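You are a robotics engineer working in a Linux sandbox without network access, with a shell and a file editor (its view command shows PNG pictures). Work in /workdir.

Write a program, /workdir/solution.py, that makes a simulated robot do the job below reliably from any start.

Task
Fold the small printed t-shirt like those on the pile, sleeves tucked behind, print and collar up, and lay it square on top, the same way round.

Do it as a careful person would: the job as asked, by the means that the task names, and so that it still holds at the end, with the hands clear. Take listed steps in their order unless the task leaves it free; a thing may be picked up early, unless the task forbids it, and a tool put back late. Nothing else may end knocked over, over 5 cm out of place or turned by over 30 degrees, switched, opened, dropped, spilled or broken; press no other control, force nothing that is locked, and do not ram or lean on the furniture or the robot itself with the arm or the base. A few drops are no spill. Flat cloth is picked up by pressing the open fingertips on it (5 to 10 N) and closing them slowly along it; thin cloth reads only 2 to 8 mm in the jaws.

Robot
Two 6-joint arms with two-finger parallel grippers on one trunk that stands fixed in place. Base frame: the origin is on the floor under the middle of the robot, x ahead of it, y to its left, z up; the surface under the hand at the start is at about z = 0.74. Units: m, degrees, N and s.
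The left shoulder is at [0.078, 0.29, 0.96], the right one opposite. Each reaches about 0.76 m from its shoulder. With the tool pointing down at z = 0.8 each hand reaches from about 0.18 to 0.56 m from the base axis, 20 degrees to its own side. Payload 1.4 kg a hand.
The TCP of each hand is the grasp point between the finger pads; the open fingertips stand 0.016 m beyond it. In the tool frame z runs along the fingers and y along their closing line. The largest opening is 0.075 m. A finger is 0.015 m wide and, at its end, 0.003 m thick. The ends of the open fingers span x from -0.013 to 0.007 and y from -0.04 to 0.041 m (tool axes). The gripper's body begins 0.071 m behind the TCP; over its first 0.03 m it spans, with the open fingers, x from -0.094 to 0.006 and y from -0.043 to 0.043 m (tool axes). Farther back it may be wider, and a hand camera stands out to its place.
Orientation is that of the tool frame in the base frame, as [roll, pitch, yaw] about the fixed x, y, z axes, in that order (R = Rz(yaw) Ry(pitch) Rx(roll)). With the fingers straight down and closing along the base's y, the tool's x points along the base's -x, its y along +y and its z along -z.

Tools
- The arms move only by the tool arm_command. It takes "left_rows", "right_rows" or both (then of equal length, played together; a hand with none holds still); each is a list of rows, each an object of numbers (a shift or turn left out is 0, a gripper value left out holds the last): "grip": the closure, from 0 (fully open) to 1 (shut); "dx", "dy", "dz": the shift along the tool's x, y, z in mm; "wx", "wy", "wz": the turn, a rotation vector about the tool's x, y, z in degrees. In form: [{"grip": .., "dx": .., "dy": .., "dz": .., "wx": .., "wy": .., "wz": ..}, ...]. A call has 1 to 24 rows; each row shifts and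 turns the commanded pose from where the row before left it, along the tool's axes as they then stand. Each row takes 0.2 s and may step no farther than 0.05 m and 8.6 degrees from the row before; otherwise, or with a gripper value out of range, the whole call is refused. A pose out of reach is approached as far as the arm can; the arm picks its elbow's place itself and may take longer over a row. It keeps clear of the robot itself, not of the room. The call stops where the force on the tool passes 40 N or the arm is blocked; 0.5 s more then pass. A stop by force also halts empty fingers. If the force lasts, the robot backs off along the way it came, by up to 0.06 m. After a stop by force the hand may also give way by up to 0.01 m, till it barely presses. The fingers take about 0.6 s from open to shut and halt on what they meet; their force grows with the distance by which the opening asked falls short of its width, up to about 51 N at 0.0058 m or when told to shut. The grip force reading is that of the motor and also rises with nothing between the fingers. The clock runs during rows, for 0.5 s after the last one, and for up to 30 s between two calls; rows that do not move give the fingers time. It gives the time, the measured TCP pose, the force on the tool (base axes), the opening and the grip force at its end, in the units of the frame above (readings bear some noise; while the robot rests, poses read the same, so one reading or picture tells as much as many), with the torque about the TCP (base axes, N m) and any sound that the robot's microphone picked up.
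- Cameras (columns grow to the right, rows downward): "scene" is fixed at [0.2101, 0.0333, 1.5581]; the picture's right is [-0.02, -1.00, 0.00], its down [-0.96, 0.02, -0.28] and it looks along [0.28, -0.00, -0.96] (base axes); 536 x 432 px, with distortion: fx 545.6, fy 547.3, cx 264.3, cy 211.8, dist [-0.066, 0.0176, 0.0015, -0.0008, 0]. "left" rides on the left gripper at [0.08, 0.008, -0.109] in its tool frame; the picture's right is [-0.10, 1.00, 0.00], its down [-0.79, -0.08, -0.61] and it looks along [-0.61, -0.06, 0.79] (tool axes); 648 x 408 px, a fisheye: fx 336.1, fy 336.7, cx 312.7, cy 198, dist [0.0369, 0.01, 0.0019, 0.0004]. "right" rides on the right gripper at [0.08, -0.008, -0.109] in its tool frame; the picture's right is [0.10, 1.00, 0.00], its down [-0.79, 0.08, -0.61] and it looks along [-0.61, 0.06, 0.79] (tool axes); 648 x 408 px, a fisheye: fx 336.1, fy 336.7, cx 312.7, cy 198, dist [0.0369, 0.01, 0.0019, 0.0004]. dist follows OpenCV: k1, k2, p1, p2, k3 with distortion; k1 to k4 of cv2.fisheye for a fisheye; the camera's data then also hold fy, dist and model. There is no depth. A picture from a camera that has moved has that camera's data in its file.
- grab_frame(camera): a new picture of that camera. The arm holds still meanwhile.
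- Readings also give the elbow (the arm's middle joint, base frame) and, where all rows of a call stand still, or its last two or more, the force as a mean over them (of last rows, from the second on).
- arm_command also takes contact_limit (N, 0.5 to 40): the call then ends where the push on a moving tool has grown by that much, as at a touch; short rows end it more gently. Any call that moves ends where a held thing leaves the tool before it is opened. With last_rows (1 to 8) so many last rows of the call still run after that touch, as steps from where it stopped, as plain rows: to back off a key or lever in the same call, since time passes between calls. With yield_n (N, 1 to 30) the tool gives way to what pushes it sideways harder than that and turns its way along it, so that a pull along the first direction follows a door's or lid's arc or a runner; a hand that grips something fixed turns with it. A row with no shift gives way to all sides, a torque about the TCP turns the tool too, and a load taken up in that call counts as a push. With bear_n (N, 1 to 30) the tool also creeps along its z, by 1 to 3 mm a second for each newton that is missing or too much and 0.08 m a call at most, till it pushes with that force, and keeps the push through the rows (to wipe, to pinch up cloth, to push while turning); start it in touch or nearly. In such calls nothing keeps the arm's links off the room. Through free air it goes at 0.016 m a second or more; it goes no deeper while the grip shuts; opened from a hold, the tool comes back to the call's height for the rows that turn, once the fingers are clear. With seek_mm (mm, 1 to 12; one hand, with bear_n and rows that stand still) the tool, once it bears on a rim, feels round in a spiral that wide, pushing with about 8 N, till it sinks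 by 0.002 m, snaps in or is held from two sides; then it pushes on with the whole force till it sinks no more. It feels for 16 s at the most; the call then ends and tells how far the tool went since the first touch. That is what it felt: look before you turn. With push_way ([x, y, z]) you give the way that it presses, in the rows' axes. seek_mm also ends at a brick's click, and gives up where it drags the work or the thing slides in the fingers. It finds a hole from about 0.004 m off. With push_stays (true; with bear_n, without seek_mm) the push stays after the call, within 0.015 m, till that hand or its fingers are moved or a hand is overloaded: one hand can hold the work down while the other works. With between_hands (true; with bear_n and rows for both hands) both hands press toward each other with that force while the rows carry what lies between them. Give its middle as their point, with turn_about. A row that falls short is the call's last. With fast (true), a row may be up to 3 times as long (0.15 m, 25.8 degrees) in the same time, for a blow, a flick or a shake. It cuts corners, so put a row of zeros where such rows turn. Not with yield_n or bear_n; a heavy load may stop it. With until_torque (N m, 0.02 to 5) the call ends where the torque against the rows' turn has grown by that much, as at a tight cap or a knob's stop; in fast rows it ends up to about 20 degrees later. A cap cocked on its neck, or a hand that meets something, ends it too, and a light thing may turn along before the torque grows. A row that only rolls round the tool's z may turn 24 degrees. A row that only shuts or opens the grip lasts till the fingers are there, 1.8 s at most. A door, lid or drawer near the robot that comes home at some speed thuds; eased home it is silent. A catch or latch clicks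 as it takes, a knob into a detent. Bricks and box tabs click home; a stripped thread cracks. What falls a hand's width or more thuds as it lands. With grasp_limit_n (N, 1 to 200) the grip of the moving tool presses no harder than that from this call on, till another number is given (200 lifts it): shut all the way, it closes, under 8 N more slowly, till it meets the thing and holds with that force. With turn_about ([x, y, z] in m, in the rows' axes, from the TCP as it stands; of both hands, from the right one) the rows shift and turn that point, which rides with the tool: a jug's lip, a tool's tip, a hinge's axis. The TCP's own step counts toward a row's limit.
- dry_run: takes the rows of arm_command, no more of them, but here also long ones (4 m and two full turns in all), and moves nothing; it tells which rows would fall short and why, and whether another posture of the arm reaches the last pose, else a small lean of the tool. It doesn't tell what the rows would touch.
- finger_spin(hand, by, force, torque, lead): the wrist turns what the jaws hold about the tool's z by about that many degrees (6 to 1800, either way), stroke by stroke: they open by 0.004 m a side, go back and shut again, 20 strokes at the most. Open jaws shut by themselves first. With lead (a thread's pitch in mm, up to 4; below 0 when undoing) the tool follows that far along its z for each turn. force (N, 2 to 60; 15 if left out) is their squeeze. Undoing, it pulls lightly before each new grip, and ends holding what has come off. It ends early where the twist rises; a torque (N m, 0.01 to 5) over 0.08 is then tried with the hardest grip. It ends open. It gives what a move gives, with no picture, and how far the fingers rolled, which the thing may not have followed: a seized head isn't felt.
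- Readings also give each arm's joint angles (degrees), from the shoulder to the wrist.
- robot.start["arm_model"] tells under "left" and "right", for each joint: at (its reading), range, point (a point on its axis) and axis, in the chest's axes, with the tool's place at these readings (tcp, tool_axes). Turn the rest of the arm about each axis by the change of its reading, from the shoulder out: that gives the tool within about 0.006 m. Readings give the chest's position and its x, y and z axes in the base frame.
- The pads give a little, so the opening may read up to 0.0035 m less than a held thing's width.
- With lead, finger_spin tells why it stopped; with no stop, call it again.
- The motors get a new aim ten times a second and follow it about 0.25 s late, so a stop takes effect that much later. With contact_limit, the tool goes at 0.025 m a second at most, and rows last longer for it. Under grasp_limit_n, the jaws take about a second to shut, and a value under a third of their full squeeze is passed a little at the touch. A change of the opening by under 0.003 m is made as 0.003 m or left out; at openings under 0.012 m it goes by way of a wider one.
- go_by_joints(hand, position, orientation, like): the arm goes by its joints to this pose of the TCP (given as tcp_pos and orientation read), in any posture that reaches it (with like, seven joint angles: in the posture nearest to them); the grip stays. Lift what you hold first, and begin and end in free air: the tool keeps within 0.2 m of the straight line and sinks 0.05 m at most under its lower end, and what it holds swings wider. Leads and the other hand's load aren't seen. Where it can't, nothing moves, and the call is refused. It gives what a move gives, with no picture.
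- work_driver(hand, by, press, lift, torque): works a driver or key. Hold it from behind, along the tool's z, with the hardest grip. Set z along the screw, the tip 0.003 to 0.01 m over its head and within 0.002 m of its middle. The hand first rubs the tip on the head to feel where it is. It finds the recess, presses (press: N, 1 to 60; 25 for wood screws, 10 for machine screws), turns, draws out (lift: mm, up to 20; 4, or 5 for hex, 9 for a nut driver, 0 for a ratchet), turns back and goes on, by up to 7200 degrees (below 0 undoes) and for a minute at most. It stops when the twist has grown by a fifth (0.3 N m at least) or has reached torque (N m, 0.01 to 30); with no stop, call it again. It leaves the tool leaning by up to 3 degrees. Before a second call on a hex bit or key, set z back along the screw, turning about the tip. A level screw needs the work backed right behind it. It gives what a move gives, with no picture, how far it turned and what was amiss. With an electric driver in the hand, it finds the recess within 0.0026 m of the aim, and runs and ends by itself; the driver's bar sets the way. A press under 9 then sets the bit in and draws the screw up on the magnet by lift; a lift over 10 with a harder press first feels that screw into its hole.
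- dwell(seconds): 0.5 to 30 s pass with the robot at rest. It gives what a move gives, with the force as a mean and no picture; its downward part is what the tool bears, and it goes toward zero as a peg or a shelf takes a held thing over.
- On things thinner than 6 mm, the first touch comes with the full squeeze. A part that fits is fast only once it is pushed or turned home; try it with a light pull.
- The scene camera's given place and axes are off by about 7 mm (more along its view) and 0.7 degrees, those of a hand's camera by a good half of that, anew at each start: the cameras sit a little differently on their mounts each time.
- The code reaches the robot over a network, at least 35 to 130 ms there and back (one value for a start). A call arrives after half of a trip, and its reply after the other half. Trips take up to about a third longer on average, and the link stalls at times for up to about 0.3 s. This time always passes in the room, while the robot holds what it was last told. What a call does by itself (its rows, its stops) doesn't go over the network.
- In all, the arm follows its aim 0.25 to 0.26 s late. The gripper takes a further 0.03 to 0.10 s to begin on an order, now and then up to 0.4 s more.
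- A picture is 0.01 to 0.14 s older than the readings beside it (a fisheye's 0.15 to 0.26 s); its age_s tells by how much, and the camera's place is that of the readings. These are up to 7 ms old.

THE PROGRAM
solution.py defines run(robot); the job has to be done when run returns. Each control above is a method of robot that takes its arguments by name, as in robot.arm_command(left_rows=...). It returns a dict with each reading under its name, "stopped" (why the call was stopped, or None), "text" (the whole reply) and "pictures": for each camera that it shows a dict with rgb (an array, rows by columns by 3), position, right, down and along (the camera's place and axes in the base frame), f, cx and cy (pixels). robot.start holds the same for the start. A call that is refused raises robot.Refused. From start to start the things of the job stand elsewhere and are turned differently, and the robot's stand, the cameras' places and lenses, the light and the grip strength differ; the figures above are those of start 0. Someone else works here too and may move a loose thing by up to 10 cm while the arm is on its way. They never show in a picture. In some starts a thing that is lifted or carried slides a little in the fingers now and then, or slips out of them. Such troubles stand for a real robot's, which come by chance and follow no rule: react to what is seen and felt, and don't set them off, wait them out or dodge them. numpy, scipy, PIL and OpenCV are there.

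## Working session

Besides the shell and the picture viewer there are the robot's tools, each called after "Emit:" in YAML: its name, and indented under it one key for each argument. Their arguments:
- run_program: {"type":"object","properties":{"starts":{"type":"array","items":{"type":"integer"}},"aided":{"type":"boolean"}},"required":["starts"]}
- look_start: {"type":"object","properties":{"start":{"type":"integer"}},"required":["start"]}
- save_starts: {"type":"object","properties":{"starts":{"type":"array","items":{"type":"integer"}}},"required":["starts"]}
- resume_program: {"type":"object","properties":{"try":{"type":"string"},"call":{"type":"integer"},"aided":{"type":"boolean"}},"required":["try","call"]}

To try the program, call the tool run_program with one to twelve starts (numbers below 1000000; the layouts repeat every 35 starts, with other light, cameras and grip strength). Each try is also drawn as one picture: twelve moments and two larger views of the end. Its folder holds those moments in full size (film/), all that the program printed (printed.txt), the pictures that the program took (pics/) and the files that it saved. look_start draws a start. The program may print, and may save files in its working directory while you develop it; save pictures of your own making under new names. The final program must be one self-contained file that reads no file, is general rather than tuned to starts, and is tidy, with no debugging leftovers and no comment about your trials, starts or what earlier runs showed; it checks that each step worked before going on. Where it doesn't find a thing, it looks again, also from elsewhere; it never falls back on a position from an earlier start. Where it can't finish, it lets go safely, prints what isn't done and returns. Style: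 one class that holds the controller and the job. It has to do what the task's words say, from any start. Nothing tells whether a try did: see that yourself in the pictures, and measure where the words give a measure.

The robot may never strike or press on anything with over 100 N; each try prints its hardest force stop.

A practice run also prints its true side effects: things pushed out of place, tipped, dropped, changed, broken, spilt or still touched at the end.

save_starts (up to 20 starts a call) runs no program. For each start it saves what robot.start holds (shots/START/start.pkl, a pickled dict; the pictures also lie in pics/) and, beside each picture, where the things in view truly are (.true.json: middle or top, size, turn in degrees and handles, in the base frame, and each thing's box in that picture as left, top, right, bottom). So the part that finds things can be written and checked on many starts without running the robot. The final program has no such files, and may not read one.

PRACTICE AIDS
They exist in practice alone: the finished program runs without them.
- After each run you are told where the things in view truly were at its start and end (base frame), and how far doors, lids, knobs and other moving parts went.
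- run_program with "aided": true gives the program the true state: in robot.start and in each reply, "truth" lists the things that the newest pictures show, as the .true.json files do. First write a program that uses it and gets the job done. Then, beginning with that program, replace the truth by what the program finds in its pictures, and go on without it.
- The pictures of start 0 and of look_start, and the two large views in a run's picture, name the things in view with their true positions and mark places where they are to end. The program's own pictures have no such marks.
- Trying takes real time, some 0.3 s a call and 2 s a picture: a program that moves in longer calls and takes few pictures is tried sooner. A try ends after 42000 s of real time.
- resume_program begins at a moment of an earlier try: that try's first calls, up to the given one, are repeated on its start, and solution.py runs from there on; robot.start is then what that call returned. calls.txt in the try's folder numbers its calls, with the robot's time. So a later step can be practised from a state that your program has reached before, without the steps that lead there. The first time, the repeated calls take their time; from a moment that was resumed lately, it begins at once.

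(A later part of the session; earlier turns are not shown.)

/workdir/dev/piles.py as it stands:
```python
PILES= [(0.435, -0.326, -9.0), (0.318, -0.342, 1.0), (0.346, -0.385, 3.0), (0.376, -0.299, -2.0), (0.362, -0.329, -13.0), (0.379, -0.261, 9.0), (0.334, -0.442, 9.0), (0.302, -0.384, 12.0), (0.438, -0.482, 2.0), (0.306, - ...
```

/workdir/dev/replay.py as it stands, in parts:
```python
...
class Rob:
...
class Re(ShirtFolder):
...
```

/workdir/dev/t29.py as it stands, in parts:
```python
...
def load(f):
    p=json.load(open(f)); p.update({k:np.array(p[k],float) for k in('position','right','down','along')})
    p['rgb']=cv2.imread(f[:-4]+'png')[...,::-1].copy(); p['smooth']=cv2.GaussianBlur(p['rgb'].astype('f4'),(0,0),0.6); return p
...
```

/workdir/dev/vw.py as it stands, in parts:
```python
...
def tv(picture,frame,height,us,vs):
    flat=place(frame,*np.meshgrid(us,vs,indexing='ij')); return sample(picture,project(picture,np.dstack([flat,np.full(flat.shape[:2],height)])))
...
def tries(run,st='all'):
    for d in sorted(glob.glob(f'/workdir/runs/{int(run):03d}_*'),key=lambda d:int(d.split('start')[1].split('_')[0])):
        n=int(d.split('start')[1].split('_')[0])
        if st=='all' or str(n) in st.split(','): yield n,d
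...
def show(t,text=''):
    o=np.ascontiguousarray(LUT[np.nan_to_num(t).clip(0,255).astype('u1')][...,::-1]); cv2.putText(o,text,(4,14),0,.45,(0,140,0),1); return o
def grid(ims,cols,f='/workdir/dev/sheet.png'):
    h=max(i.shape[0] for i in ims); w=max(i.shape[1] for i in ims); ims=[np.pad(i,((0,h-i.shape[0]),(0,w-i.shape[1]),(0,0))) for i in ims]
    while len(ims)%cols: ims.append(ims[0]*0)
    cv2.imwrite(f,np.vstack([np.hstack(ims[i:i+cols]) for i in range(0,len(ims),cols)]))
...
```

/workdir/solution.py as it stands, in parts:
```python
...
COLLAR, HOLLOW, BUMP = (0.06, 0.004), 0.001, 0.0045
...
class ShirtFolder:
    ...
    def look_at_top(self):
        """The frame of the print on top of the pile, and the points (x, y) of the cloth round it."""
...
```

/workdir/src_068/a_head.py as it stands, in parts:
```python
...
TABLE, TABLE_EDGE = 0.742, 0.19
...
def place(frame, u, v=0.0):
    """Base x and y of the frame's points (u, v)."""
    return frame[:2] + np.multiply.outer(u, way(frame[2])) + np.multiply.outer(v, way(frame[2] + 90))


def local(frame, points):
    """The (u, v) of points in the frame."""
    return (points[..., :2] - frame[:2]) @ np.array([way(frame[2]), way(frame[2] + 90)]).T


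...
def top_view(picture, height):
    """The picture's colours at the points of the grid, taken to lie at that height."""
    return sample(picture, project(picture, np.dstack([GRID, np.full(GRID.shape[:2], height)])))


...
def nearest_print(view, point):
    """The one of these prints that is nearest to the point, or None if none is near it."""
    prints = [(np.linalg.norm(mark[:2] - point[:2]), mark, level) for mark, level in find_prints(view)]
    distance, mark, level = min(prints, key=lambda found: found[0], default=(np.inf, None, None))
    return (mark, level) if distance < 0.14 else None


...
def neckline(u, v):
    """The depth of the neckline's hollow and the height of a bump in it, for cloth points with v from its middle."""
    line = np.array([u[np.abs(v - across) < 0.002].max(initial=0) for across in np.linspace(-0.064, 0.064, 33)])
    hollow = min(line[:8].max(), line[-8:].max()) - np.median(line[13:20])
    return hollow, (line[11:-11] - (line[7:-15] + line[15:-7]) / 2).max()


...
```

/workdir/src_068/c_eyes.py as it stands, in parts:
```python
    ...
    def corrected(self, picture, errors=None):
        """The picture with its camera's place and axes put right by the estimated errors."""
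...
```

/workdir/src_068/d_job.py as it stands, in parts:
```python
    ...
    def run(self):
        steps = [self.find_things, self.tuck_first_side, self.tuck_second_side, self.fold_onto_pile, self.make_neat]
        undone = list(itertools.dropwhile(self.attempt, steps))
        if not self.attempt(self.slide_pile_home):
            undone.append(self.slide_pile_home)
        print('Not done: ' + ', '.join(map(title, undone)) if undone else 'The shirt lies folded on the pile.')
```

```bash
cd /workdir; time python3 dev/rp4.py 68 2>&1 | cut -c1-200
```

```text
===== 683 [ 0.282 -0.268  3.943]
    look collar -20 L 91 R 53 hollow -95.4 bump 58.4 beyond 0
    press 1 [ 0.065 -0.073] [ 0.005 -0.034]
    look collar -24 L 93 R 52 hollow -98.7 bump 58.4 beyond 0
    press 1 [ 0.065 -0.077] [ 0.005 -0.03 ]
    look collar -24 L 91 R 52 hollow -98.7 bump 58.4 beyond 0
    press 1 [ 0.065 -0.077] [ 0.005 -0.025]
    look collar -24 L 93 R 52 hollow -98.7 bump 58.4 beyond 0
    press 8 [-0.08  -0.045] [0 0]
683 side 1 True [-94, -94, -94, -94, -94, 4, 14, 15, 18, 25, 25, 24, 25, 25, 24, 22, 31, 32, 26, 21, 4]
    look collar -24 L 93 R 56 hollow -104.7 bump 54.2 beyond 0
    look collar -21 L 94 R 66 hollow -24.7 bump 21.2 beyond 0
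    press 1 [ 0.065 -0.074] [ 0.005 -0.03 ]
    look collar -24 L 93 R 55 hollow -102.8 bump 56.3 beyond 0
    press 1 [ 0.065 -0.077] [ 0.005 -0.03 ]
    look collar -24 L 93 R 55 hollow -103.0 bump 56.3 beyond 0
    press 1 [ 0.065 -0.077] [ 0.005 -0.024]
    look collar -24 L 95 R 55 hollow -104.7 bump 58.3 beyond 0
    press 8 [-0.08  -0.045] [0 0]
683 side 1 True [-94, -94, -94, -94, -94, 4, 17, 17, 22, 33, 35, 37, 28, 23, 24, 31, 39, 36, 32, 23, 6]
    look collar -24 L 95 R 74 hollow -22.3 bump 21.2 beyond 0
===== 684 [  0.371  -0.418 -15.542]
    look collar 14 L 95 R 91 hollow 8.2 bump 0.2 beyond 0
    press 1 [ 0.065 -0.039] [ 0.005 -0.017]
    look collar 3 L 88 R 100 hollow 7.8 bump -0.3 beyond 0
    press 8 [-0.08  -0.045] [0 0]
684 side 1 False [-10, -6, -5, -7, -6, -6, -6, -6, -5, -6, -5, -5, -4, -4, -3, -1, -1, -2, -1, -1, -2]
684 side -1 False [2, 2, 1, 1, 1, 2, 2, 3, 3, 4, 5, 5, 6, 6, 9, 12, 11, 7, 4, -4, -21]
    look collar 3 L 91 R 100 hollow 8.2 bump -0.3 beyond 0
    look collar 3 L 91 R 99 hollow 8.2 bump -0.3 beyond 0
    look collar 5 L 92 R 96 hollow 6.8 bump 0.0 beyond 0
===== 685 [ 0.441 -0.431 -2.619]
    look collar 14 L 99 R 106 hollow 16.2 bump 1.0 beyond 0
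    press 8 [-0.08  -0.045] [0 0]
685 side 1 False [-13, -12, -10, -10, -7, -7, -6, -4, -3, -1, 1, 1, 4, 4, 5, 5, 5, 6, 6, 7, 7]
685 side -1 False [6, 8, 8, 9, 9, 10, 11, 13, 14, 16, 18, 19, 21, 20, 20, 17, 21, 21, 20, 16, 3]
    look collar 12 L 99 R 104 hollow 12.0 bump 2.0 beyond 0
    look collar 12 L 99 R 104 hollow 11.9 bump 2.0 beyond 0
    look collar 19 L 102 R 101 hollow 12.1 bump 3.0 beyond 0
===== 686 [ 0.294 -0.357  2.775]
    look collar 2 L 97 R 83 hollow 13.5 bump 1.9 beyond 0
    press 8 [-0.08  -0.045] [0 0]
686 side 1 False [-94, -94, -94, -94, -8, -4, -1, -1, -1, -2, -1, 0, 3, 5, 7, 6, 8, 7, 7, 6, 4]
686 side -1 False [-94, -94, -94, 0, 1, 1, 2, 2, 3, 3, 4, 4, 5, 5, 6, 6, 2, 0, -11, -13, -19]
    look collar 4 L 97 R 83 hollow 13.4 bump 0.0 beyond 0
===== 687 [ 0.456 -0.339 -3.845]
    look collar 6 L 96 R 80 hollow 17.6 bump 1.1 beyond 0
    press 1 [ 0.065 -0.047] [ 0.005 -0.018]
    look collar -7 L 88 R 90 hollow 11.6 bump 0.0 beyond 0
    press 8 [-0.08  -0.045] [0 0]
687 side 1 False [-12, -11, -12, -9, -7, -4, -4, -5, 0, 4, 6, 9, 9, 8, 5, 0, 0, 1, 2, 0, 0]
687 side -1 False [0, 0, 0, 1, 1, 0, 1, 2, 4, 5, 7, 6, 5, 6, 6, 5, 3, 0, -2, -2, -5]
    look collar -6 L 91 R 89 hollow 9.7 bump 0.0 beyond 0
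    look collar -6 L 91 R 89 hollow 8.4 bump 1.1 beyond 0
    look collar -10 L 92 R 90 hollow 7.1 bump 0.0 beyond 0
===== 688 [ 0.328 -0.398 -6.33 ]
    look collar 13 L 96 R 78 hollow 4.2 bump 14.9 beyond 0
    press 1 [ 0.065 -0.04 ] [ 0.005 -0.035]
    look collar -7 L 88 R 98 hollow 11.9 bump 2.1 beyond 0
    press 1 [0.065 0.046] [0.005 0.016]
    look collar 7 L 95 R 96 hollow 12.6 bump 0.0 beyond 0
    press 8 [-0.08  -0.045] [0 0]
688 side 1 False [-13, -12, -11, -9, -9, -9, -9, -9, -8, -5, -4, -2, -1, 0, 0, 1, 2, 3, 2, 3, 2]
688 side -1 False [-14, 2, 3, 2, 2, 4, 4, 4, 5, 7, 7, 7, 0, 1, 2, 4, 6, 6, 7, 9, 8]
    look collar 3 L 95 R 94 hollow 12.4 bump 0.9 beyond 0
    look collar 1 L 93 R 96 hollow 12.1 bump 1.0 beyond 0
    look collar 12 L 102 R 86 hollow 12.1 bump 0.1 beyond 0
===== 689 [ 0.301 -0.38  -4.698]
    look collar 11 L 104 R 65 hollow 18.4 bump 1.0 beyond 0
    press 1 [ 0.065 -0.042] [ 0.005 -0.03 ]
    look collar 7 L 100 R 78 hollow 13.7 bump 0.0 beyond 0
    press 1 [ 0.065 -0.046] [ 0.005 -0.021]
    look collar 7 L 100 R 78 hollow 14.4 bump 1.0 beyond 0
    press 1 [ 0.065 -0.046] [ 0.005 -0.021]
    look collar 6 L 100 R 79 hollow 13.9 bump 0.0 beyond 0
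    press 1 [ 0.065 -0.047] [ 0.005 -0.02 ]
    look collar 6 L 100 R 80 hollow 14.6 bump 0.0 beyond 0
    press 1 [ 0.065 -0.047] [ 0.005 -0.019]
    press 8 [-0.08  -0.045] [0 0]
689 side 1 False [-94, -94, -10, -8, -6, -4, -3, -2, -3, 0, 2, 6, 9, 12, 10, 10, 10, 9, 6, 2, -22]
689 side -1 False [-94, -94, -94, -16, 2, 4, 5, 4, 5, 5, 6, 7, 6, 7, 8, 8, 7, 2, -4, -13, -17]
    look collar 13 L 100 R 76 hollow 14.6 bump 0.0 beyond 0
===== 690 [ 0.361 -0.399 -0.75 ]
    look collar 6 L 88 R 83 hollow 11.3 bump 2.0 beyond 0
    press 8 [-0.08  -0.045] [0 0]
690 side 1 False [-14, -14, -10, -10, -10, -10, -8, -7, -5, -3, -3, -1, -1, -1, -1, 0, 0, -2, -2, -6, -8]
690 side -1 False [3, 3, 3, 3, 3, -6, -6, -4, -3, -3, -3, -3, -1, -1, -1, -1, -2, 0, 1, 0, -4]
    look collar 9 L 90 R 85 hollow 5.3 bump 5.0 beyond 0
    look collar 9 L 90 R 85 hollow 5.3 bump 5.0 beyond 0
    look collar 14 L 102 R 80 hollow 7.3 bump 4.0 beyond 0
===== 691 [ 0.292 -0.376 -0.826]
    look collar 14 L 97 R 77 hollow 12.6 bump 0.0 beyond 0
    press 1 [ 0.065 -0.039] [ 0.005 -0.023]
    look collar 8 L 97 R 83 hollow 11.0 bump 0.0 beyond 0
    press 1 [ 0.065 -0.045] [ 0.005 -0.018]
    look collar 7 L 97 R 85 hollow 10.8 bump 0.0 beyond 0
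    press 1 [ 0.065 -0.046] [ 0.005 -0.016]
    look collar 6 L 97 R 85 hollow 10.7 bump 0.0 beyond 0
    press 8 [-0.08  -0.045] [0 0]
691 side 1 False [-94, -94, -94, -94, -9, -8, -6, -6, -4, -2, 0, 1, 4, 8, 10, 12, 12, 12, 11, 9, 3]
691 side -1 False [-94, -94, -94, -94, 2, 1, 3, 3, 3, 5, 5, 7, 6, 6, 6, 6, 2, 2, -5, -8, -26]
    look collar 9 L 97 R 81 hollow 12.6 bump -0.0 beyond 0
===== 692 [ 0.372 -0.331  3.813]
    look collar 16 L 96 R 82 hollow 7.1 bump 2.0 beyond 0
    press 1 [ 0.065 -0.037] [ 0.005 -0.022]
    look collar 2 L 96 R 94 hollow 9.0 bump 0.0 beyond 0
    press 8 [-0.08  -0.045] [0 0]
692 side 1 False [-8, -8, -9, -8, -8, -7, -8, -6, -7, -4, -3, 0, 3, 4, 6, 7, 8, 12, 11, 7, -3]
692 side -1 False [3, 2, 3, 3, 2, 1, 4, 2, 5, 3, 6, 5, 8, 8, 6, 2, 4, 1, 0, 0, -2]
    look collar 8 L 96 R 94 hollow 8.1 bump 0.0 beyond 0
===== 693 [ 0.29  -0.335  5.473]
    look collar -7 L 78 R 90 hollow 5.4 bump 5.0 beyond 0
    press 1 [0.065 0.046] [0.005 0.035]
    look collar 29 L 91 R 79 hollow 6.6 bump 3.1 beyond 0
    press 1 [ 0.065 -0.024] [ 0.005 -0.028]
    look collar 18 L 87 R 85 hollow 9.2 bump 1.3 beyond 0
    press 1 [ 0.065 -0.035] [ 0.005 -0.018]
    look collar 18 L 86 R 86 hollow 9.2 bump 1.0 beyond 0
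    press 1 [ 0.065 -0.035] [ 0.005 -0.017]
    look collar 12 L 83 R 87 hollow 9.0 bump 1.9 beyond 0
    press 8 [-0.08  -0.045] [0 0]
693 side 1 False [-94, -94, -94, -94, -94, -8, -7, -7, -6, -6, -5, -5, -5, -5, -5, -5, -6, -5, -6, -7, -7]
693 side -1 False [-94, -94, -94, -9, -6, -7, -6, 0, 2, -6, -6, -5, -4, -4, -3, -2, -3, -4, -7, -6, -8]
    look collar 16 L 86 R 85 hollow 8.8 bump 1.1 beyond 0
===== 694 [  0.308  -0.348 -11.705]
    look collar -8 L 108 R 76 hollow 14.4 bump 0.0 beyond 0
    press 1 [ 0.065 -0.061] [ 0.005 -0.016]
    look collar -14 L 107 R 89 hollow 12.5 bump 0.4 beyond 0
    press 8 [-0.08  -0.045] [0 0]
694 side 1 True [-7, -5, -5, -4, -4, -1, -1, 2, 4, 8, 12, 14, 20, 25, 28, 28, 28, 27, 23, 19, 9]
    look collar -9 L 109 R 89 hollow 13.4 bump 0.0 beyond 0
    look collar -10 L 109 R 89 hollow 13.0 bump 0.0 beyond 0
    press 8 [-0.08  -0.045] [0 0]
694 side 1 True [-7, -5, -5, -4, -3, -1, 0, 2, 6, 10, 14, 16, 22, 27, 28, 29, 28, 27, 25, 19, 11]
    look collar -7 L 109 R 89 hollow 11.9 bump -0.6 beyond 0
The shirt lies folded on the pile.
The shirt lies folded on the pile.
The shirt lies folded on the pile.
The shirt lies folded on the pile.
The shirt lies folded on the pile.
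Trouble in 'make neat': the shirt sticks out over the pile's edge
Trouble in 'make neat': the shirt sticks out over the pile's edge
Not done: make neat
Trouble in 'make neat': the shirt sticks out over the pile's edge
Trouble in 'make neat': the shirt sticks out over the pile's edge
Not done: make neat
The shirt lies folded on the pile.
The shirt lies folded on the pile.
The shirt lies folded on the pile.
The shirt lies folded on the pile.
The shirt lies folded on the pile.
real	0m47.105s
user	1m27.236s
sys	0m4.216s
```

View /workdir/dev/sheet.png

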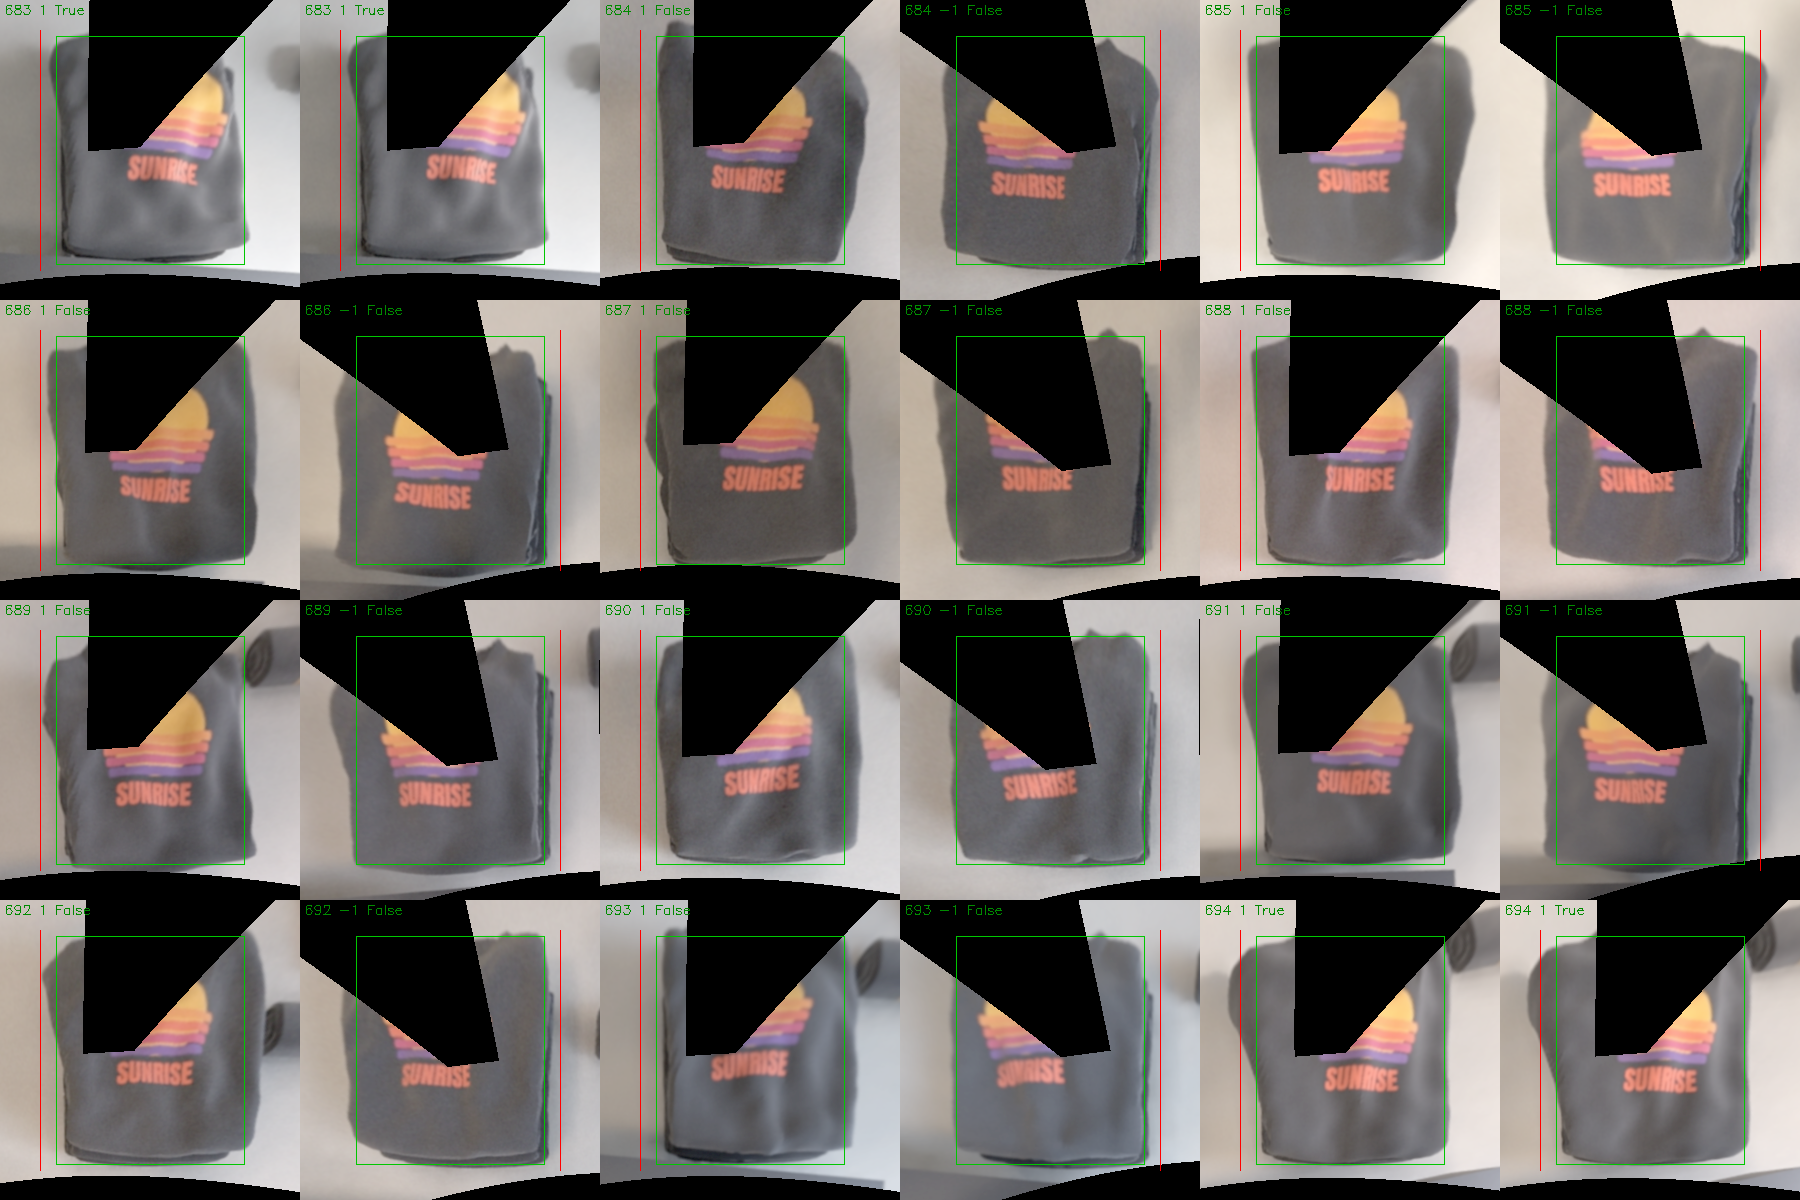

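View /workdir/runs/068_start683/film.png

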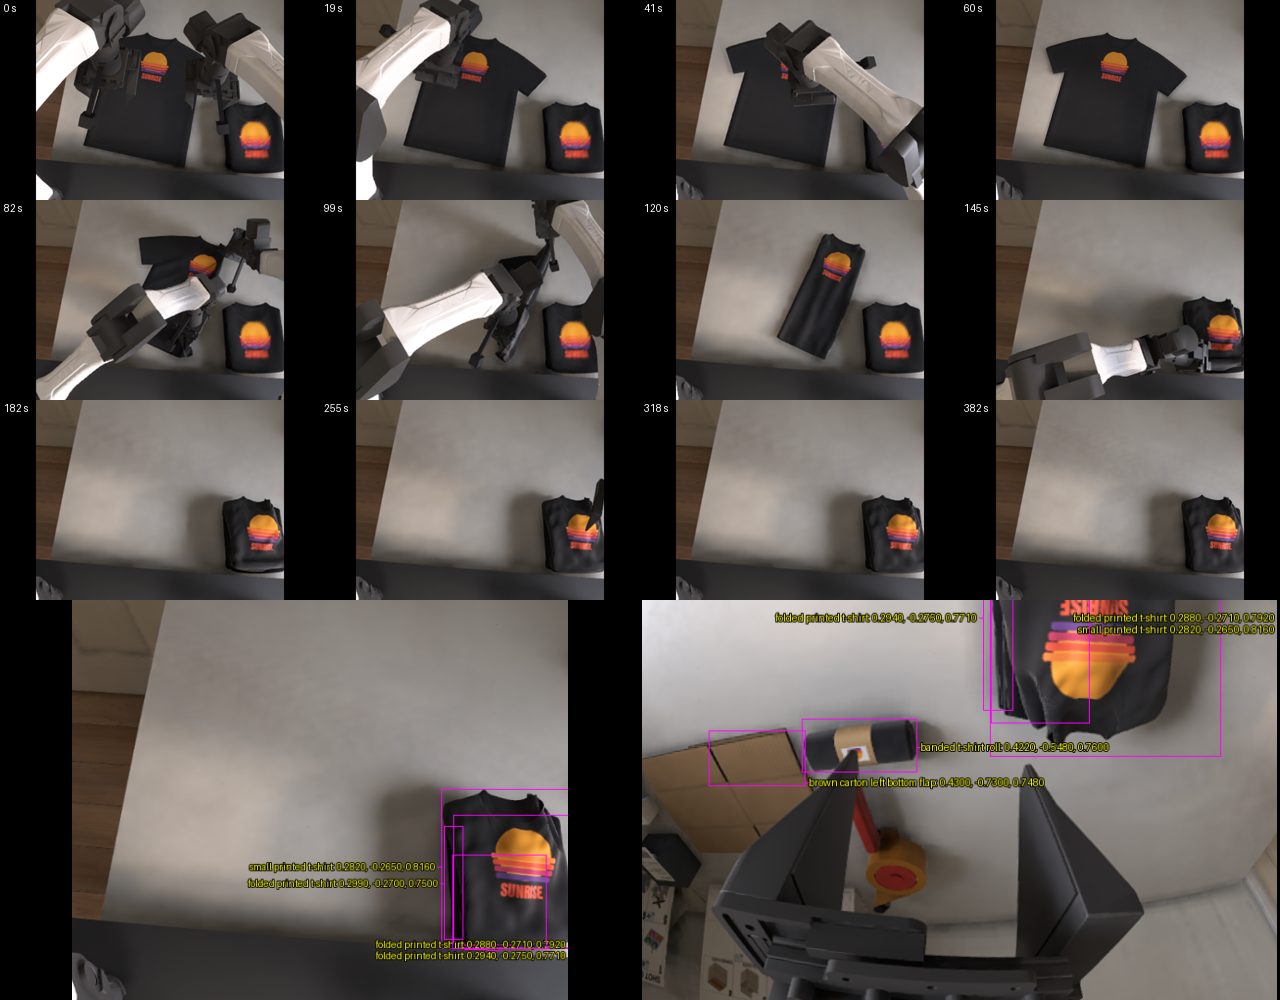

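```bash
cd /workdir; cat > dev/rp5.py <<'E'
# rp5.py run,run: the strip before the lay-on and the first look after it
import os
exec(open('/workdir/dev/replay.py').read().split("if __name__")[0])
def one(a):
    n,d=a; r=Rob(n,d); c=r.c=Re(r); lk=c.look; P=[]; out={}
    def look(cam):
        p=lk(cam); P.append(p); return p
    c.look=look
    ae=c.along_edges
    def along(*a):
        res=ae(*a); out['ae']=res; return res
    c.along_edges=along
    def pinch_fold(strip):
        p=[p for p in P if p['name']=='scene'][-1]; v=c.corrected(p)
        out['strip']=strip; out['im']=tv(v,strip,TABLE+0.008,np.arange(0.48,-0.03,-0.001),np.arange(0.125,-0.125,-0.001))
        m=nearest_print(top_view(v,TABLE+0.008),place(strip,0.33)); out['mark']=None if m is None else np.r_[local(strip,m[0]),m[0][2]-strip[2]]
        out['pts']=local(strip,out['ae'][1]); out['far']=c.far; out['pile']=c.pile.copy()
        raise Done
    c.pinch_fold=pinch_fold
    try: c.run()
    except Done: pass
    del out['ae']
    calls=[l.split() for l in open(d+'/calls.txt')]; g=[int(l[0]) for l in calls if l[-1]=='grab_frame']
    out['ncalls']=g[r.k]-g[r.k-1]; out['call']=g[r.k-1]
    return n,out
if __name__=='__main__':
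    import multiprocessing as mp
    with mp.Pool(2) as p: R=dict(p.imap(one,[t for run in sys.argv[1].split(',') for t in tries(run)]))
    pickle.dump(R,open('/tmp/strips.pkl','wb'))
    ims=[]
    for n,o in R.items():
        u,v=o['pts'].T; m=o['mark']
        L=[v[np.abs(u-k)<0.01].max(initial=0) for k in(0.03,0.12,0.21,0.3,0.38)]; Rr=[-v[np.abs(u-k)<0.01].min(initial=0) for k in(0.03,0.12,0.21,0.3,0.38)]
        print(n,o['far'][0],'calls',o['ncalls'],'mark',None if m is None else np.round(m*[1000,1000,1]).astype(int),'L',np.round(1000*np.array(L)).astype(int),'R',np.round(1000*np.array(Rr)).astype(int),np.round(o['strip'],2))
        ims.append(show(o['im'],f"{n} {o['far'][0]}"))
    grid(ims[-12:],6)
E
time python3 dev/rp5.py 60,61,68
```

```text
659 r calls 13 mark [324   5  -3] L [99 93 87 85 82] R [96 93 91 86 77] [  0.25   0.01 -20.73]
660 r calls 13 mark [321  -1  -2] L [90 86 85 87 88] R [84 87 85 86 83] [  0.23   0.02 -17.9 ]
661 r calls 13 mark [328  -7  -4] L [92 88 86 83 84] R [96 87 85 84 82] [  0.23   0.01 -17.17]
662 r calls 13 mark [328  11  -3] L [97 92 89 85 84] R [101  92  91  85  80] [  0.24   0.01 -22.18]
663 l calls 13 mark [326  14   0] L [85 86 87 85 83] R [88 87 84 85 87] [ 0.23 -0.03 17.31]
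664 r calls 13 mark [323   8  -2] L [94 86 86 84 85] R [93 85 88 84 81] [  0.23   0.01 -20.71]
665 r calls 13 mark [323  -2  -1] L [89 85 83 79 80] R [84 84 85 81 72] [  0.23   0.03 -19.86]
666 r calls 13 mark [326  -3  -4] L [85 84 84 85 83] R [80 84 87 86 83] [  0.22   0.02 -18.23]
667 r calls 13 mark [324   5  -4] L [93 90 87 84 84] R [93 88 90 86 78] [  0.24  -0.01 -20.48]
668 r calls 13 mark [325   8  -2] L [93 89 87 84 84] R [91 87 89 86 79] [  0.23   0.02 -19.67]
669 r calls 13 mark [327  -1  -1] L [91 89 88 84 83] R [89 90 89 86 75] [  0.23   0.   -15.57]
670 r calls 13 mark [321   0  -1] L [93 88 87 84 85] R [90 89 89 86 81] [  0.23   0.06 -20.26]
671 r calls 13 mark [329  13  -6] L [97 92 89 86 85] R [95 90 91 86 82] [  0.23  -0.02 -19.73]
672 r calls 13 mark [328  11   0] L [91 88 84 82 83] R [90 86 88 83 77] [  0.23  -0.02 -18.09]
673 l calls 18 mark [324   7  -1] L [88 86 84 82 78] R [92 87 83 80 91] [ 0.23 -0.02 17.17]
674 r calls 13 mark [321  16  -2] L [86 85 85 82 80] R [99 85 84 83 81] [  0.23   0.02 -19.12]
675 l calls 13 mark [328   6  -2] L [89 88 88 84 86] R [88 88 85 86 87] [ 0.23 -0.02 19.86]
676 l calls 13 mark [325   0  -2] L [85 87 88 83 79] R [90 87 85 83 84] [ 0.23  0.01 17.53]
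677 r calls 13 mark [326  -6  -2] L [87 88 87 86 91] R [83 86 91 87 83] [  0.23   0.01 -20.87]
678 r calls 13 mark [329  16   0] L [98 90 86 82 82] R [92 91 87 84 77] [  0.23   0.03 -20.37]
679 l calls 13 mark [321   8  -3] L [88 88 89 87 83] R [89 88 88 87 83] [ 0.24 -0.03 19.32]
680 r calls 13 mark [324  14  -2] L [96 90 88 84 84] R [92 90 89 86 79] [  0.24  -0.02 -19.7 ]
681 r calls 13 mark [330  13  -2] L [96 89 87 85 86] R [93 90 89 86 79] [  0.22   0.   -19.33]
682 r calls 13 mark [320  13   1] L [88 85 88 85 88] R [89 85 86 92 76] [  0.24   0.03 -22.47]
683 r calls 13 mark [326  -3  -5] L [96 93 91 87 87] R [ 76 100 105  83  82] [  0.22   0.01 -17.15]
684 r calls 13 mark [327  11   1] L [92 88 86 83 82] R [91 87 88 84 77] [  0.23  -0.01 -17.32]
685 l calls 13 mark [323   9   6] L [88 87 89 89 88] R [88 86 90 88 90] [ 0.23  0.01 17.12]
686 r calls 13 mark [323   5  -3] L [94 88 84 83 79] R [91 89 86 82 76] [  0.24  -0.02 -20.66]
687 r calls 13 mark [329   9   2] L [93 89 86 82 79] R [91 90 86 82 77] [  0.23   0.06 -17.92]
688 l calls 13 mark [324   2   0] L [92 89 88 85 80] R [95 88 88 84 81] [ 0.24  0.01 16.61]
689 r calls 14 mark [326   6   1] L [93 89 85 80 79] R [93 90 86 82 74] [  0.24   0.03 -21.5 ]
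690 l calls 13 mark [324  -2  -4] L [87 86 88 84 83] R [85 86 88 85 76] [ 0.24 -0.01 19.69]
691 r calls 13 mark [324  12  -2] L [94 90 87 83 82] R [91 91 89 87 75] [  0.24   0.01 -18.86]
692 r calls 13 mark [332   9   1] L [92 89 87 84 85] R [98 88 88 86 79] [  0.23   0.03 -20.12]
693 r calls 13 mark [328  12  -3] L [93 90 86 83 81] R [98 89 87 83 78] [  0.23   0.02 -18.7 ]
694 r calls 13 mark [329  -6  -6] L [98 91 89 85 83] R [96 93 87 86 78] [  0.23   0.02 -20.45]
real	1m20.242s
user	2m30.703s
sys	0m4.035s
```

View /workdir/dev/sheet.png

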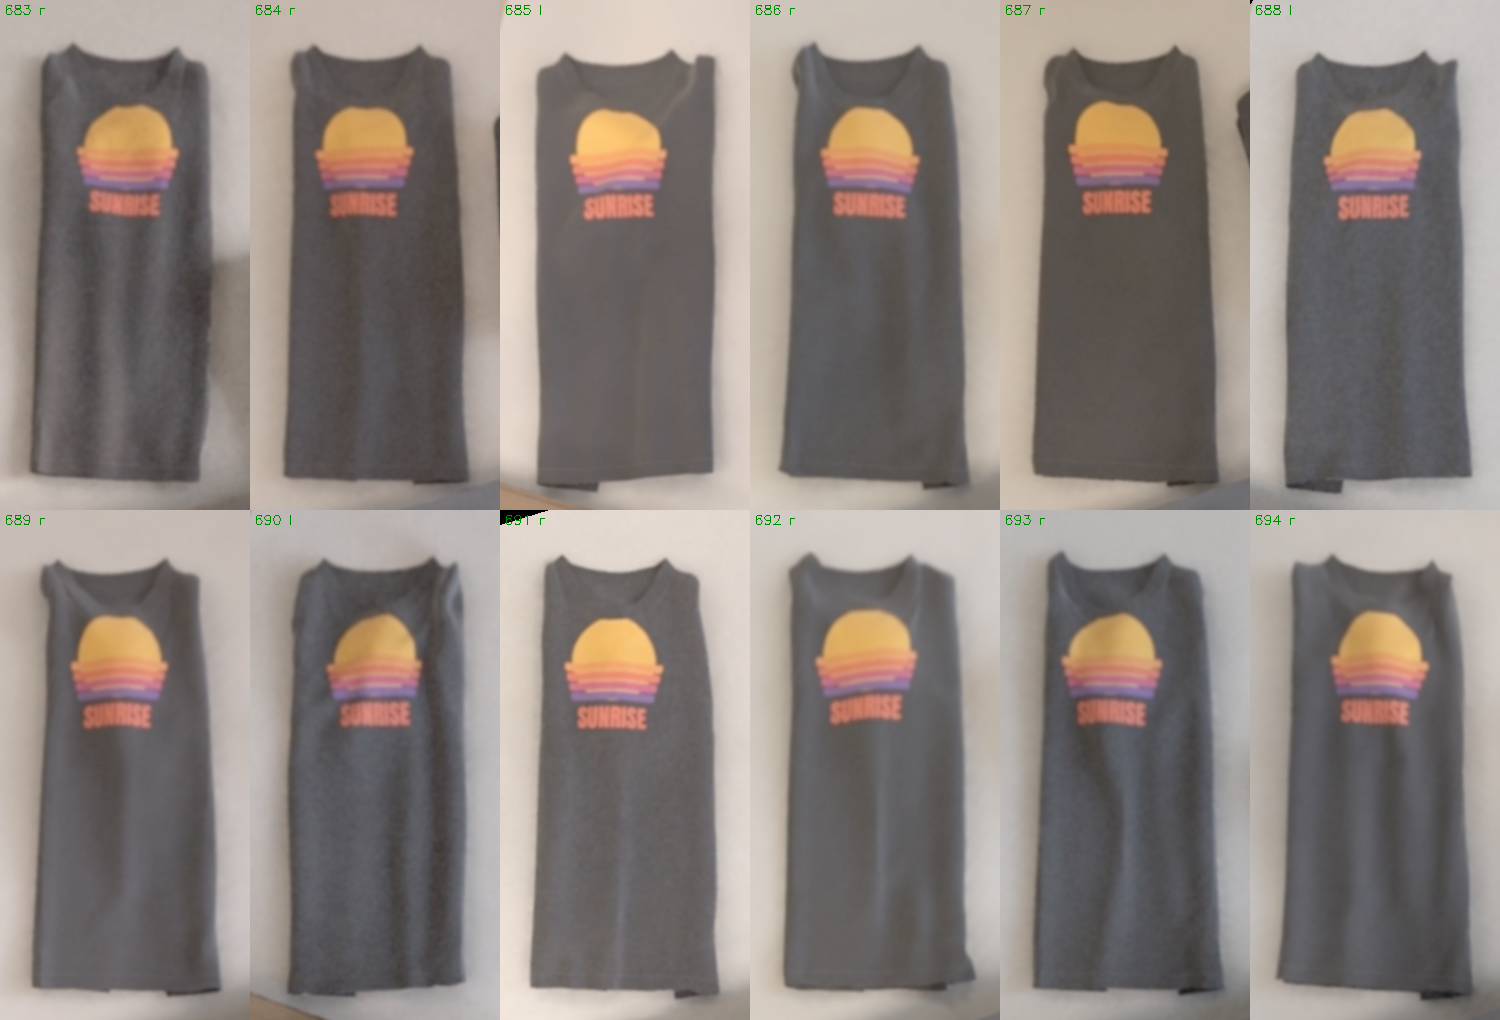

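```bash
cd /workdir; cat > dev/rp6.py <<'E'
# rp6.py run,run: first tuck, strip and the first look after the lay-on
import os
exec(open('/workdir/dev/replay.py').read().split("if __name__")[0])
def one(a):
    n,d=a; r=Rob(n,d); c=r.c=Re(r); lk=c.look; P=[]; out={}
    def look(cam):
        p=lk(cam); P.append(p); return p
    c.look=look
    ae=c.along_edges; AE=[]
    def along(*a):
        res=ae(*a); AE.append(res); return res
    c.along_edges=along
    def scene(): return c.corrected([p for p in P if p['name']=='scene'][-1])
    def mark(F):
        m=nearest_print(top_view(scene(),TABLE+0.006),place(F,0.33)); return None if m is None else np.r_[local(F,m[0]),m[0][2]-F[2]]
    tk=c.tuck; out['tucks']=[]
    def tuck(shirt,end,side,lift,beyond):
        v=scene(); o=dict(frame=shirt.copy(),side=side,mark=mark(shirt),im=tv(v,shirt,TABLE+0.006,np.arange(0.48,-0.03,-0.002),np.arange(0.28,-0.28,-0.002)),pts=local(shirt,AE[-1][1]) if AE else None)
        out['tucks'].append(o); return tk(shirt,end,side,lift,beyond)
    c.tuck=tuck
    pf=c.pinch_fold
    def pinch_fold(strip):
        out['strip']=strip; out['mark']=mark(strip); out['pts']=local(strip,AE[-1][1]); out['far']=c.far; out['pile']=c.pile.copy()
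        out['im']=tv(scene(),strip,TABLE+0.008,np.arange(0.48,-0.03,-0.001),np.arange(0.125,-0.125,-0.001)); out['k']=r.k
        return pf(strip)
    c.pinch_fold=pinch_fold
    def straighten():
        m,p=c.look_at_top(); out['top']=local(c.pile,p); out['collar']=local(c.pile,place(m,*COLLAR))[1]; out['tmark']=np.r_[local(c.pile,m),m[2]-c.pile[2]]
        out['tviews']=[tv(c.corrected(q),c.pile,c.top+0.012,np.arange(0.15,-0.15,-0.001),np.arange(0.15,-0.15,-0.001)) for q in P[-3:]]
        raise Done
    c.straighten=straighten
    try: c.run()
    except Done: pass
    except Exception as e: print(n,repr(e)[:80]); return n,None
    calls=[l.split() for l in open(d+'/calls.txt')]; g=[int(l[0]) for l in calls if l[-1]=='grab_frame']
    if 'top' not in out: return n,None
    out['ncalls']=g[out['k']]-g[out['k']-1]
    return n,out
if __name__=='__main__':
    import multiprocessing as mp
    with mp.Pool(2) as p: R=dict(p.imap(one,[t for run in sys.argv[1].split(',') for t in tries(run)]))
    pickle.dump({n:o for n,o in R.items() if o},open('/tmp/strips.pkl','wb'))
E
time python3 dev/rp6.py 41,42,43,52,54,60,61,68 2>&1 | tail; diff <(sed -n '/def tuck(/,/def press_top/p' solution_041.py) <(sed -n '/def tuck(/,/def press_top/p' solution.py); grep -n "^FOLD_LINES\|^FOLD_TILTS\|^UPPER\|^DROOP\|^HEM_U" solution_041.py solution_052.py solution.py
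```

```text
614 IndexError('list index out of range')
617 IndexError('list index out of range')
619 IndexError('list index out of range')
621 IndexError('list index out of range')
623 IndexError('list index out of range')
625 IndexError('list index out of range')
627 IndexError('list index out of range')
628 IndexError('list index out of range')
631 IndexError('list index out of range')
633 IndexError('list index out of range')
solution_041.py:54:FOLD_LINES, CHEST_U, TAPER, LIFTS = (0.087, 0.075), 0.26, 0.025, (0.19, 0.155)
solution_041.py:56:HEM_U, SHOULDER_U, HEM_X = 0.022, 0.4, 0.235
solution_041.py:59:UPPER_LENGTH, FOLD_PINCH, ALL_LAYERS = 0.228, 0.049, 0.0036
solution_041.py:63:FOLD_TILTS, FOLD_ROLLS, SPARE_ROLL, EASING = (22, 40), (23, 30), 6, 1.3
solution_041.py:65:DROOP = 0.005
solution_052.py:54:FOLD_LINES, CHEST_U, TAPER, LIFTS = (0.087, 0.075), 0.26, 0.025, (0.19, 0.155)
solution_052.py:56:HEM_U, SHOULDER_U, HEM_X = 0.022, 0.4, 0.235
solution_052.py:59:UPPER_LENGTH, FOLD_PINCH, ALL_LAYERS = 0.228, 0.049, 0.0036
solution_052.py:63:FOLD_TILTS, FOLD_ROLLS, SPARE_ROLL, EASING = (22, 40), (23, 30), 6, 1.3
solution_052.py:65:DROOP = 0.005
solution.py:54:FOLD_LINES, CHEST_U, TAPER, LIFTS = (0.087, 0.075), 0.26, 0.025, (0.19, 0.155)
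solution.py:56:HEM_U, SHOULDER_U, HEM_X = 0.022, 0.4, 0.235
solution.py:59:UPPER_LENGTH, FOLD_PINCH, ALL_LAYERS = 0.228, 0.049, 0.0036
solution.py:63:FOLD_TILTS, FOLD_ROLLS, SPARE_ROLL, EASING = (22, 40), (23, 30), 6, 1.3
solution.py:65:DROOP = 0.005
real	2m33.199s
user	4m50.550s
sys	0m5.806s
```

```bash
cd /workdir; cat > dev/t41.py <<'E'
exec(open('/workdir/dev/vw.py').read())
R=pickle.load(open('/tmp/strips.pkl','rb')); T=[]
for n,o in R.items():
    u,v=o['pts'].T; m=o['mark']
    if m is None: print(n,'no mark'); continue
    L=np.median([v[np.abs(u-k)<0.01].max(initial=0) for k in(0.3,0.32,0.34,0.36)])-m[1]; Rr=np.median([-v[np.abs(u-k)<0.01].min(initial=0) for k in(0.3,0.32,0.34,0.36)])+m[1]
    tu,tw=o['top'].T; a=tw[np.abs(tu-0.05)<0.03]; c=o['tmark'][1]
    t2=o['tucks'][1]; m2=t2['mark'] if t2['mark'] is not None else np.full(3,np.nan); m1=o['tucks'][0]['mark'] if o['tucks'][0]['mark'] is not None else np.full(3,np.nan)
    T.append((n,o['far']=='right',o['ncalls'],1000*m1[0],1000*m1[1],1000*m2[0],1000*m2[1],1000*m[1],1000*L,1000*Rr,1000*(a.max()-c),1000*(c-a.min()),1000*c,1000*a.max(),-1000*a.min(),1000*neckline(tu,tw-o['collar'])[0],1000*neckline(tu,tw-o['collar'])[1]))
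T=np.array(T,float); np.set_printoptions(precision=0,suppress=True,linewidth=200,threshold=100000)
print('   n far calls  m1u m1v  m2u m2v  mv  L  R | topL topR print | absL absR hollow bump')
for f in (1,0):
    t=T[T[:,1]==f]; t=t[np.argsort(t[:,8])]
    for r in t: print(' '.join('%4.0f'%x for x in r))
    print('mean',t.mean(0)); print('std',t.std(0))
np.save('/tmp/T.npy',T)
E
python3 dev/t41.py
```

```text
   n far calls  m1u m1v  m2u m2v  mv  L  R | topL topR print | absL absR hollow bump
 674    1   13  327   -1  326    5   17   65   99   68  110   18   86   92    3    8
 643    1   13  325   -0  326    8   15   66   95   80  100   14   94   86   12    3
 678    1   13  325    0  325    5   16   66   98   74   99   14   88   85    9    7
 680    1   13  327    0  323    6   14   70   98   77  110   11   88   98   10    0
 693    1   13  327   -1  326    3   12   70   93   82   87   -4   78   90    5    5
 651    1   13  327   -1  326    1   14   70   97   78   96   19   97   77   10    3
 645    1   13  327    1  329    1   11   71   92   80   98    6   85   93   13    0
 658    1   13  326    0  327    4   12   71   95   77   94    4   81   90   15    7
 672    1   13  327    0  327   -0   11   72   92   83   94    5   88   88    7    1
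 681    1   13  327    0  328    1   13   72   98   81   88   11   92   77   15    0
 671    1   13  327   -1  328    3   14   72   99   87   99   -1   87   99    7    0
 684    1   13  326   -1  326   -3   11   72   92   83  103   12   95   91    8    0
 691    1   13  328    0  324    1   12   72   95   86   93   11   97   81   13    0
 687    1   13  326    0  325   -5    9   72   91   96   84    2   99   81   18    1
 662    1   13  325    0  326    0   12   72   94   88   94    6   94   88   16   -1
 689    1   14  327    0  326   -5    6   74   85   98   72    8  106   65   18    1
 636    1   13  327   -0  325   -4    7   75   88   87   94    5   92   90    4    7
 682    1   13  325    1  323   10   12   75  101   86   97   18  104   80   13    5
 656    1   13  328    0  327   -0    9   75   91  112   93    6  118   87    9    0
 692    1   13  327    1  330   -2    9   75   93   87   95   11   99   83    7    2
 635    1   13  327   -1  329   -0    9   76   91   85   89   14   99   75   14    4
 647    1   13  329    1  324    4    8   76   92   98   83    5  103   78   12    7
 664    1   13  329    1  324   -1    8   76   91   88   96    5   93   91    9    4
 637    1   13  327    0  328   -5    7   76   91   87   88    3   90   85   11    3
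 668    1   13  327    1  326   -2    8   76   90   87   86    4   92   82   12    0
 686    1   13  327   -0  325   -4    6   77   87   95   90    4   98   86   13    2
 639    1   13  326   -0  325    1    6   78   90   84  100    7   90   93   10    0
 649    1   13  329   -0  330   -5    6   78   89   90   91   13  104   78   14    3
 667    1   13  327   -0  324   -4    5   80   88   87   97    6   94   90   11    4
 648    1   13  327    0  324   -4    3   80   85   86   85    1   87   84    9    3
 659    1   13  327    0  325   -4    5   80   88   88   95    1   89   94   17   -1
 665    1   13  328    0  323   -8   -2   82   78   96   78   -1   96   79   12    3
 652    1   13  328    2  322   -7   -0   82   81   94   87    3   96   85   11    4
 657    1   13  328    0  326   -6    0   84   84  104   79   -6   99   84   15   -1
 669    1   13  327    1  323   -7   -1   85   82   88   82   -5   83   87    6    6
 642    1   13  328   -0  326   -7   -0   86   86  100   87   -9   91   96    6    1
 670    1   13  328    2  321   -3   -1   87   83   91   78    1   92   77    6   10
 654    1   14  327    0  330   -8   -3   87   81   98   68   -6   92   74   -0   17
 660    1   13  329    2  323   -9   -1   87   84  104   90    2  106   88   15    0
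 666    1   13  327    0  328   -7   -3   88   81   95   77   -0   95   77   17    2
 646    1   13  328    1  326   -9   -3   89   83   97   80   -1   96   81   11    0
 683    1   13  326   -1  329  -11   -3   90   80  103   41  -12   91   53  -95   58
 694    1   13  327   -1  327  -13   -5   90   80  112   75   -4  108   79   14    0
 661    1   13  326    0  327  -14   -7   91   76  104   69  -11   93   79   16    9
 677    1   13  328    1  324  -10   -7   95   80   98   82  -10   88   92    4    5
mean [665.   1.  13. 327.   0. 326.  -2.   6.  78.  89.  90.  88.   4.  94.  84.   8.   4.]
std [17.  0.  0.  1.  1.  2.  5.  7.  7.  6. 10. 12.  8.  7.  8. 16.  9.]
 663    0   13  327   -1  327    6   15   70  101   81  103   18  100   84    8    8
 673    0   18  327   -1  329    7    7   74   87   99  107   11  109   97    2    1
 638    0   13  327   -0  338    3    9   76   93   91   91   -3   88   93    5   11
 679    0   13  328   -1  331    4    9   77   95   99  101   11  110   90   16    1
 653    0   13  328    0  331    1    6   77   88   86   90    6   92   84   17    3
 675    0   13  327   -0  334    3    6   78   92   84  105    7   91   98   14   -0
 644    0   13  329   -0  332    1    5   79   89   81   89    3   85   86   11   15
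 685    0   13  326   -1  322    3    9   80   98   91  114    8   99  106   16    1
 640    0   13  327    0  338    3    5   81   92   86   93    7   93   86   14    2
 688    0   13  327    1  327   -1    2   81   86   90   87    6   96   81    4   15
 676    0   13  328   -0  323    0   -0   83   83   96   90   -8   88   98   12    4
 641    0   13  327    0  331   -7   -1   84   81   94   84   -3   91   87   14   -1
 655    0   13  327   -1  328   -6   -0   85   84   96   88    1   97   87   11   -0
 690    0   13  327   -1  332    0   -2   85   84   84   86    3   88   83   11    2
 650    0   13  327   -1  323   -3   -2   87   85   81  101   11   91   90   -6    8
mean [663.   0.  13. 327.  -0. 330.   1.   5.  80.  89.  89.  95.   5.  94.  90.  10.   5.]
std [18.  0.  1.  1.  0.  5.  4.  5.  4.  6.  6.  9.  6.  7.  7.  6.  5.]
```

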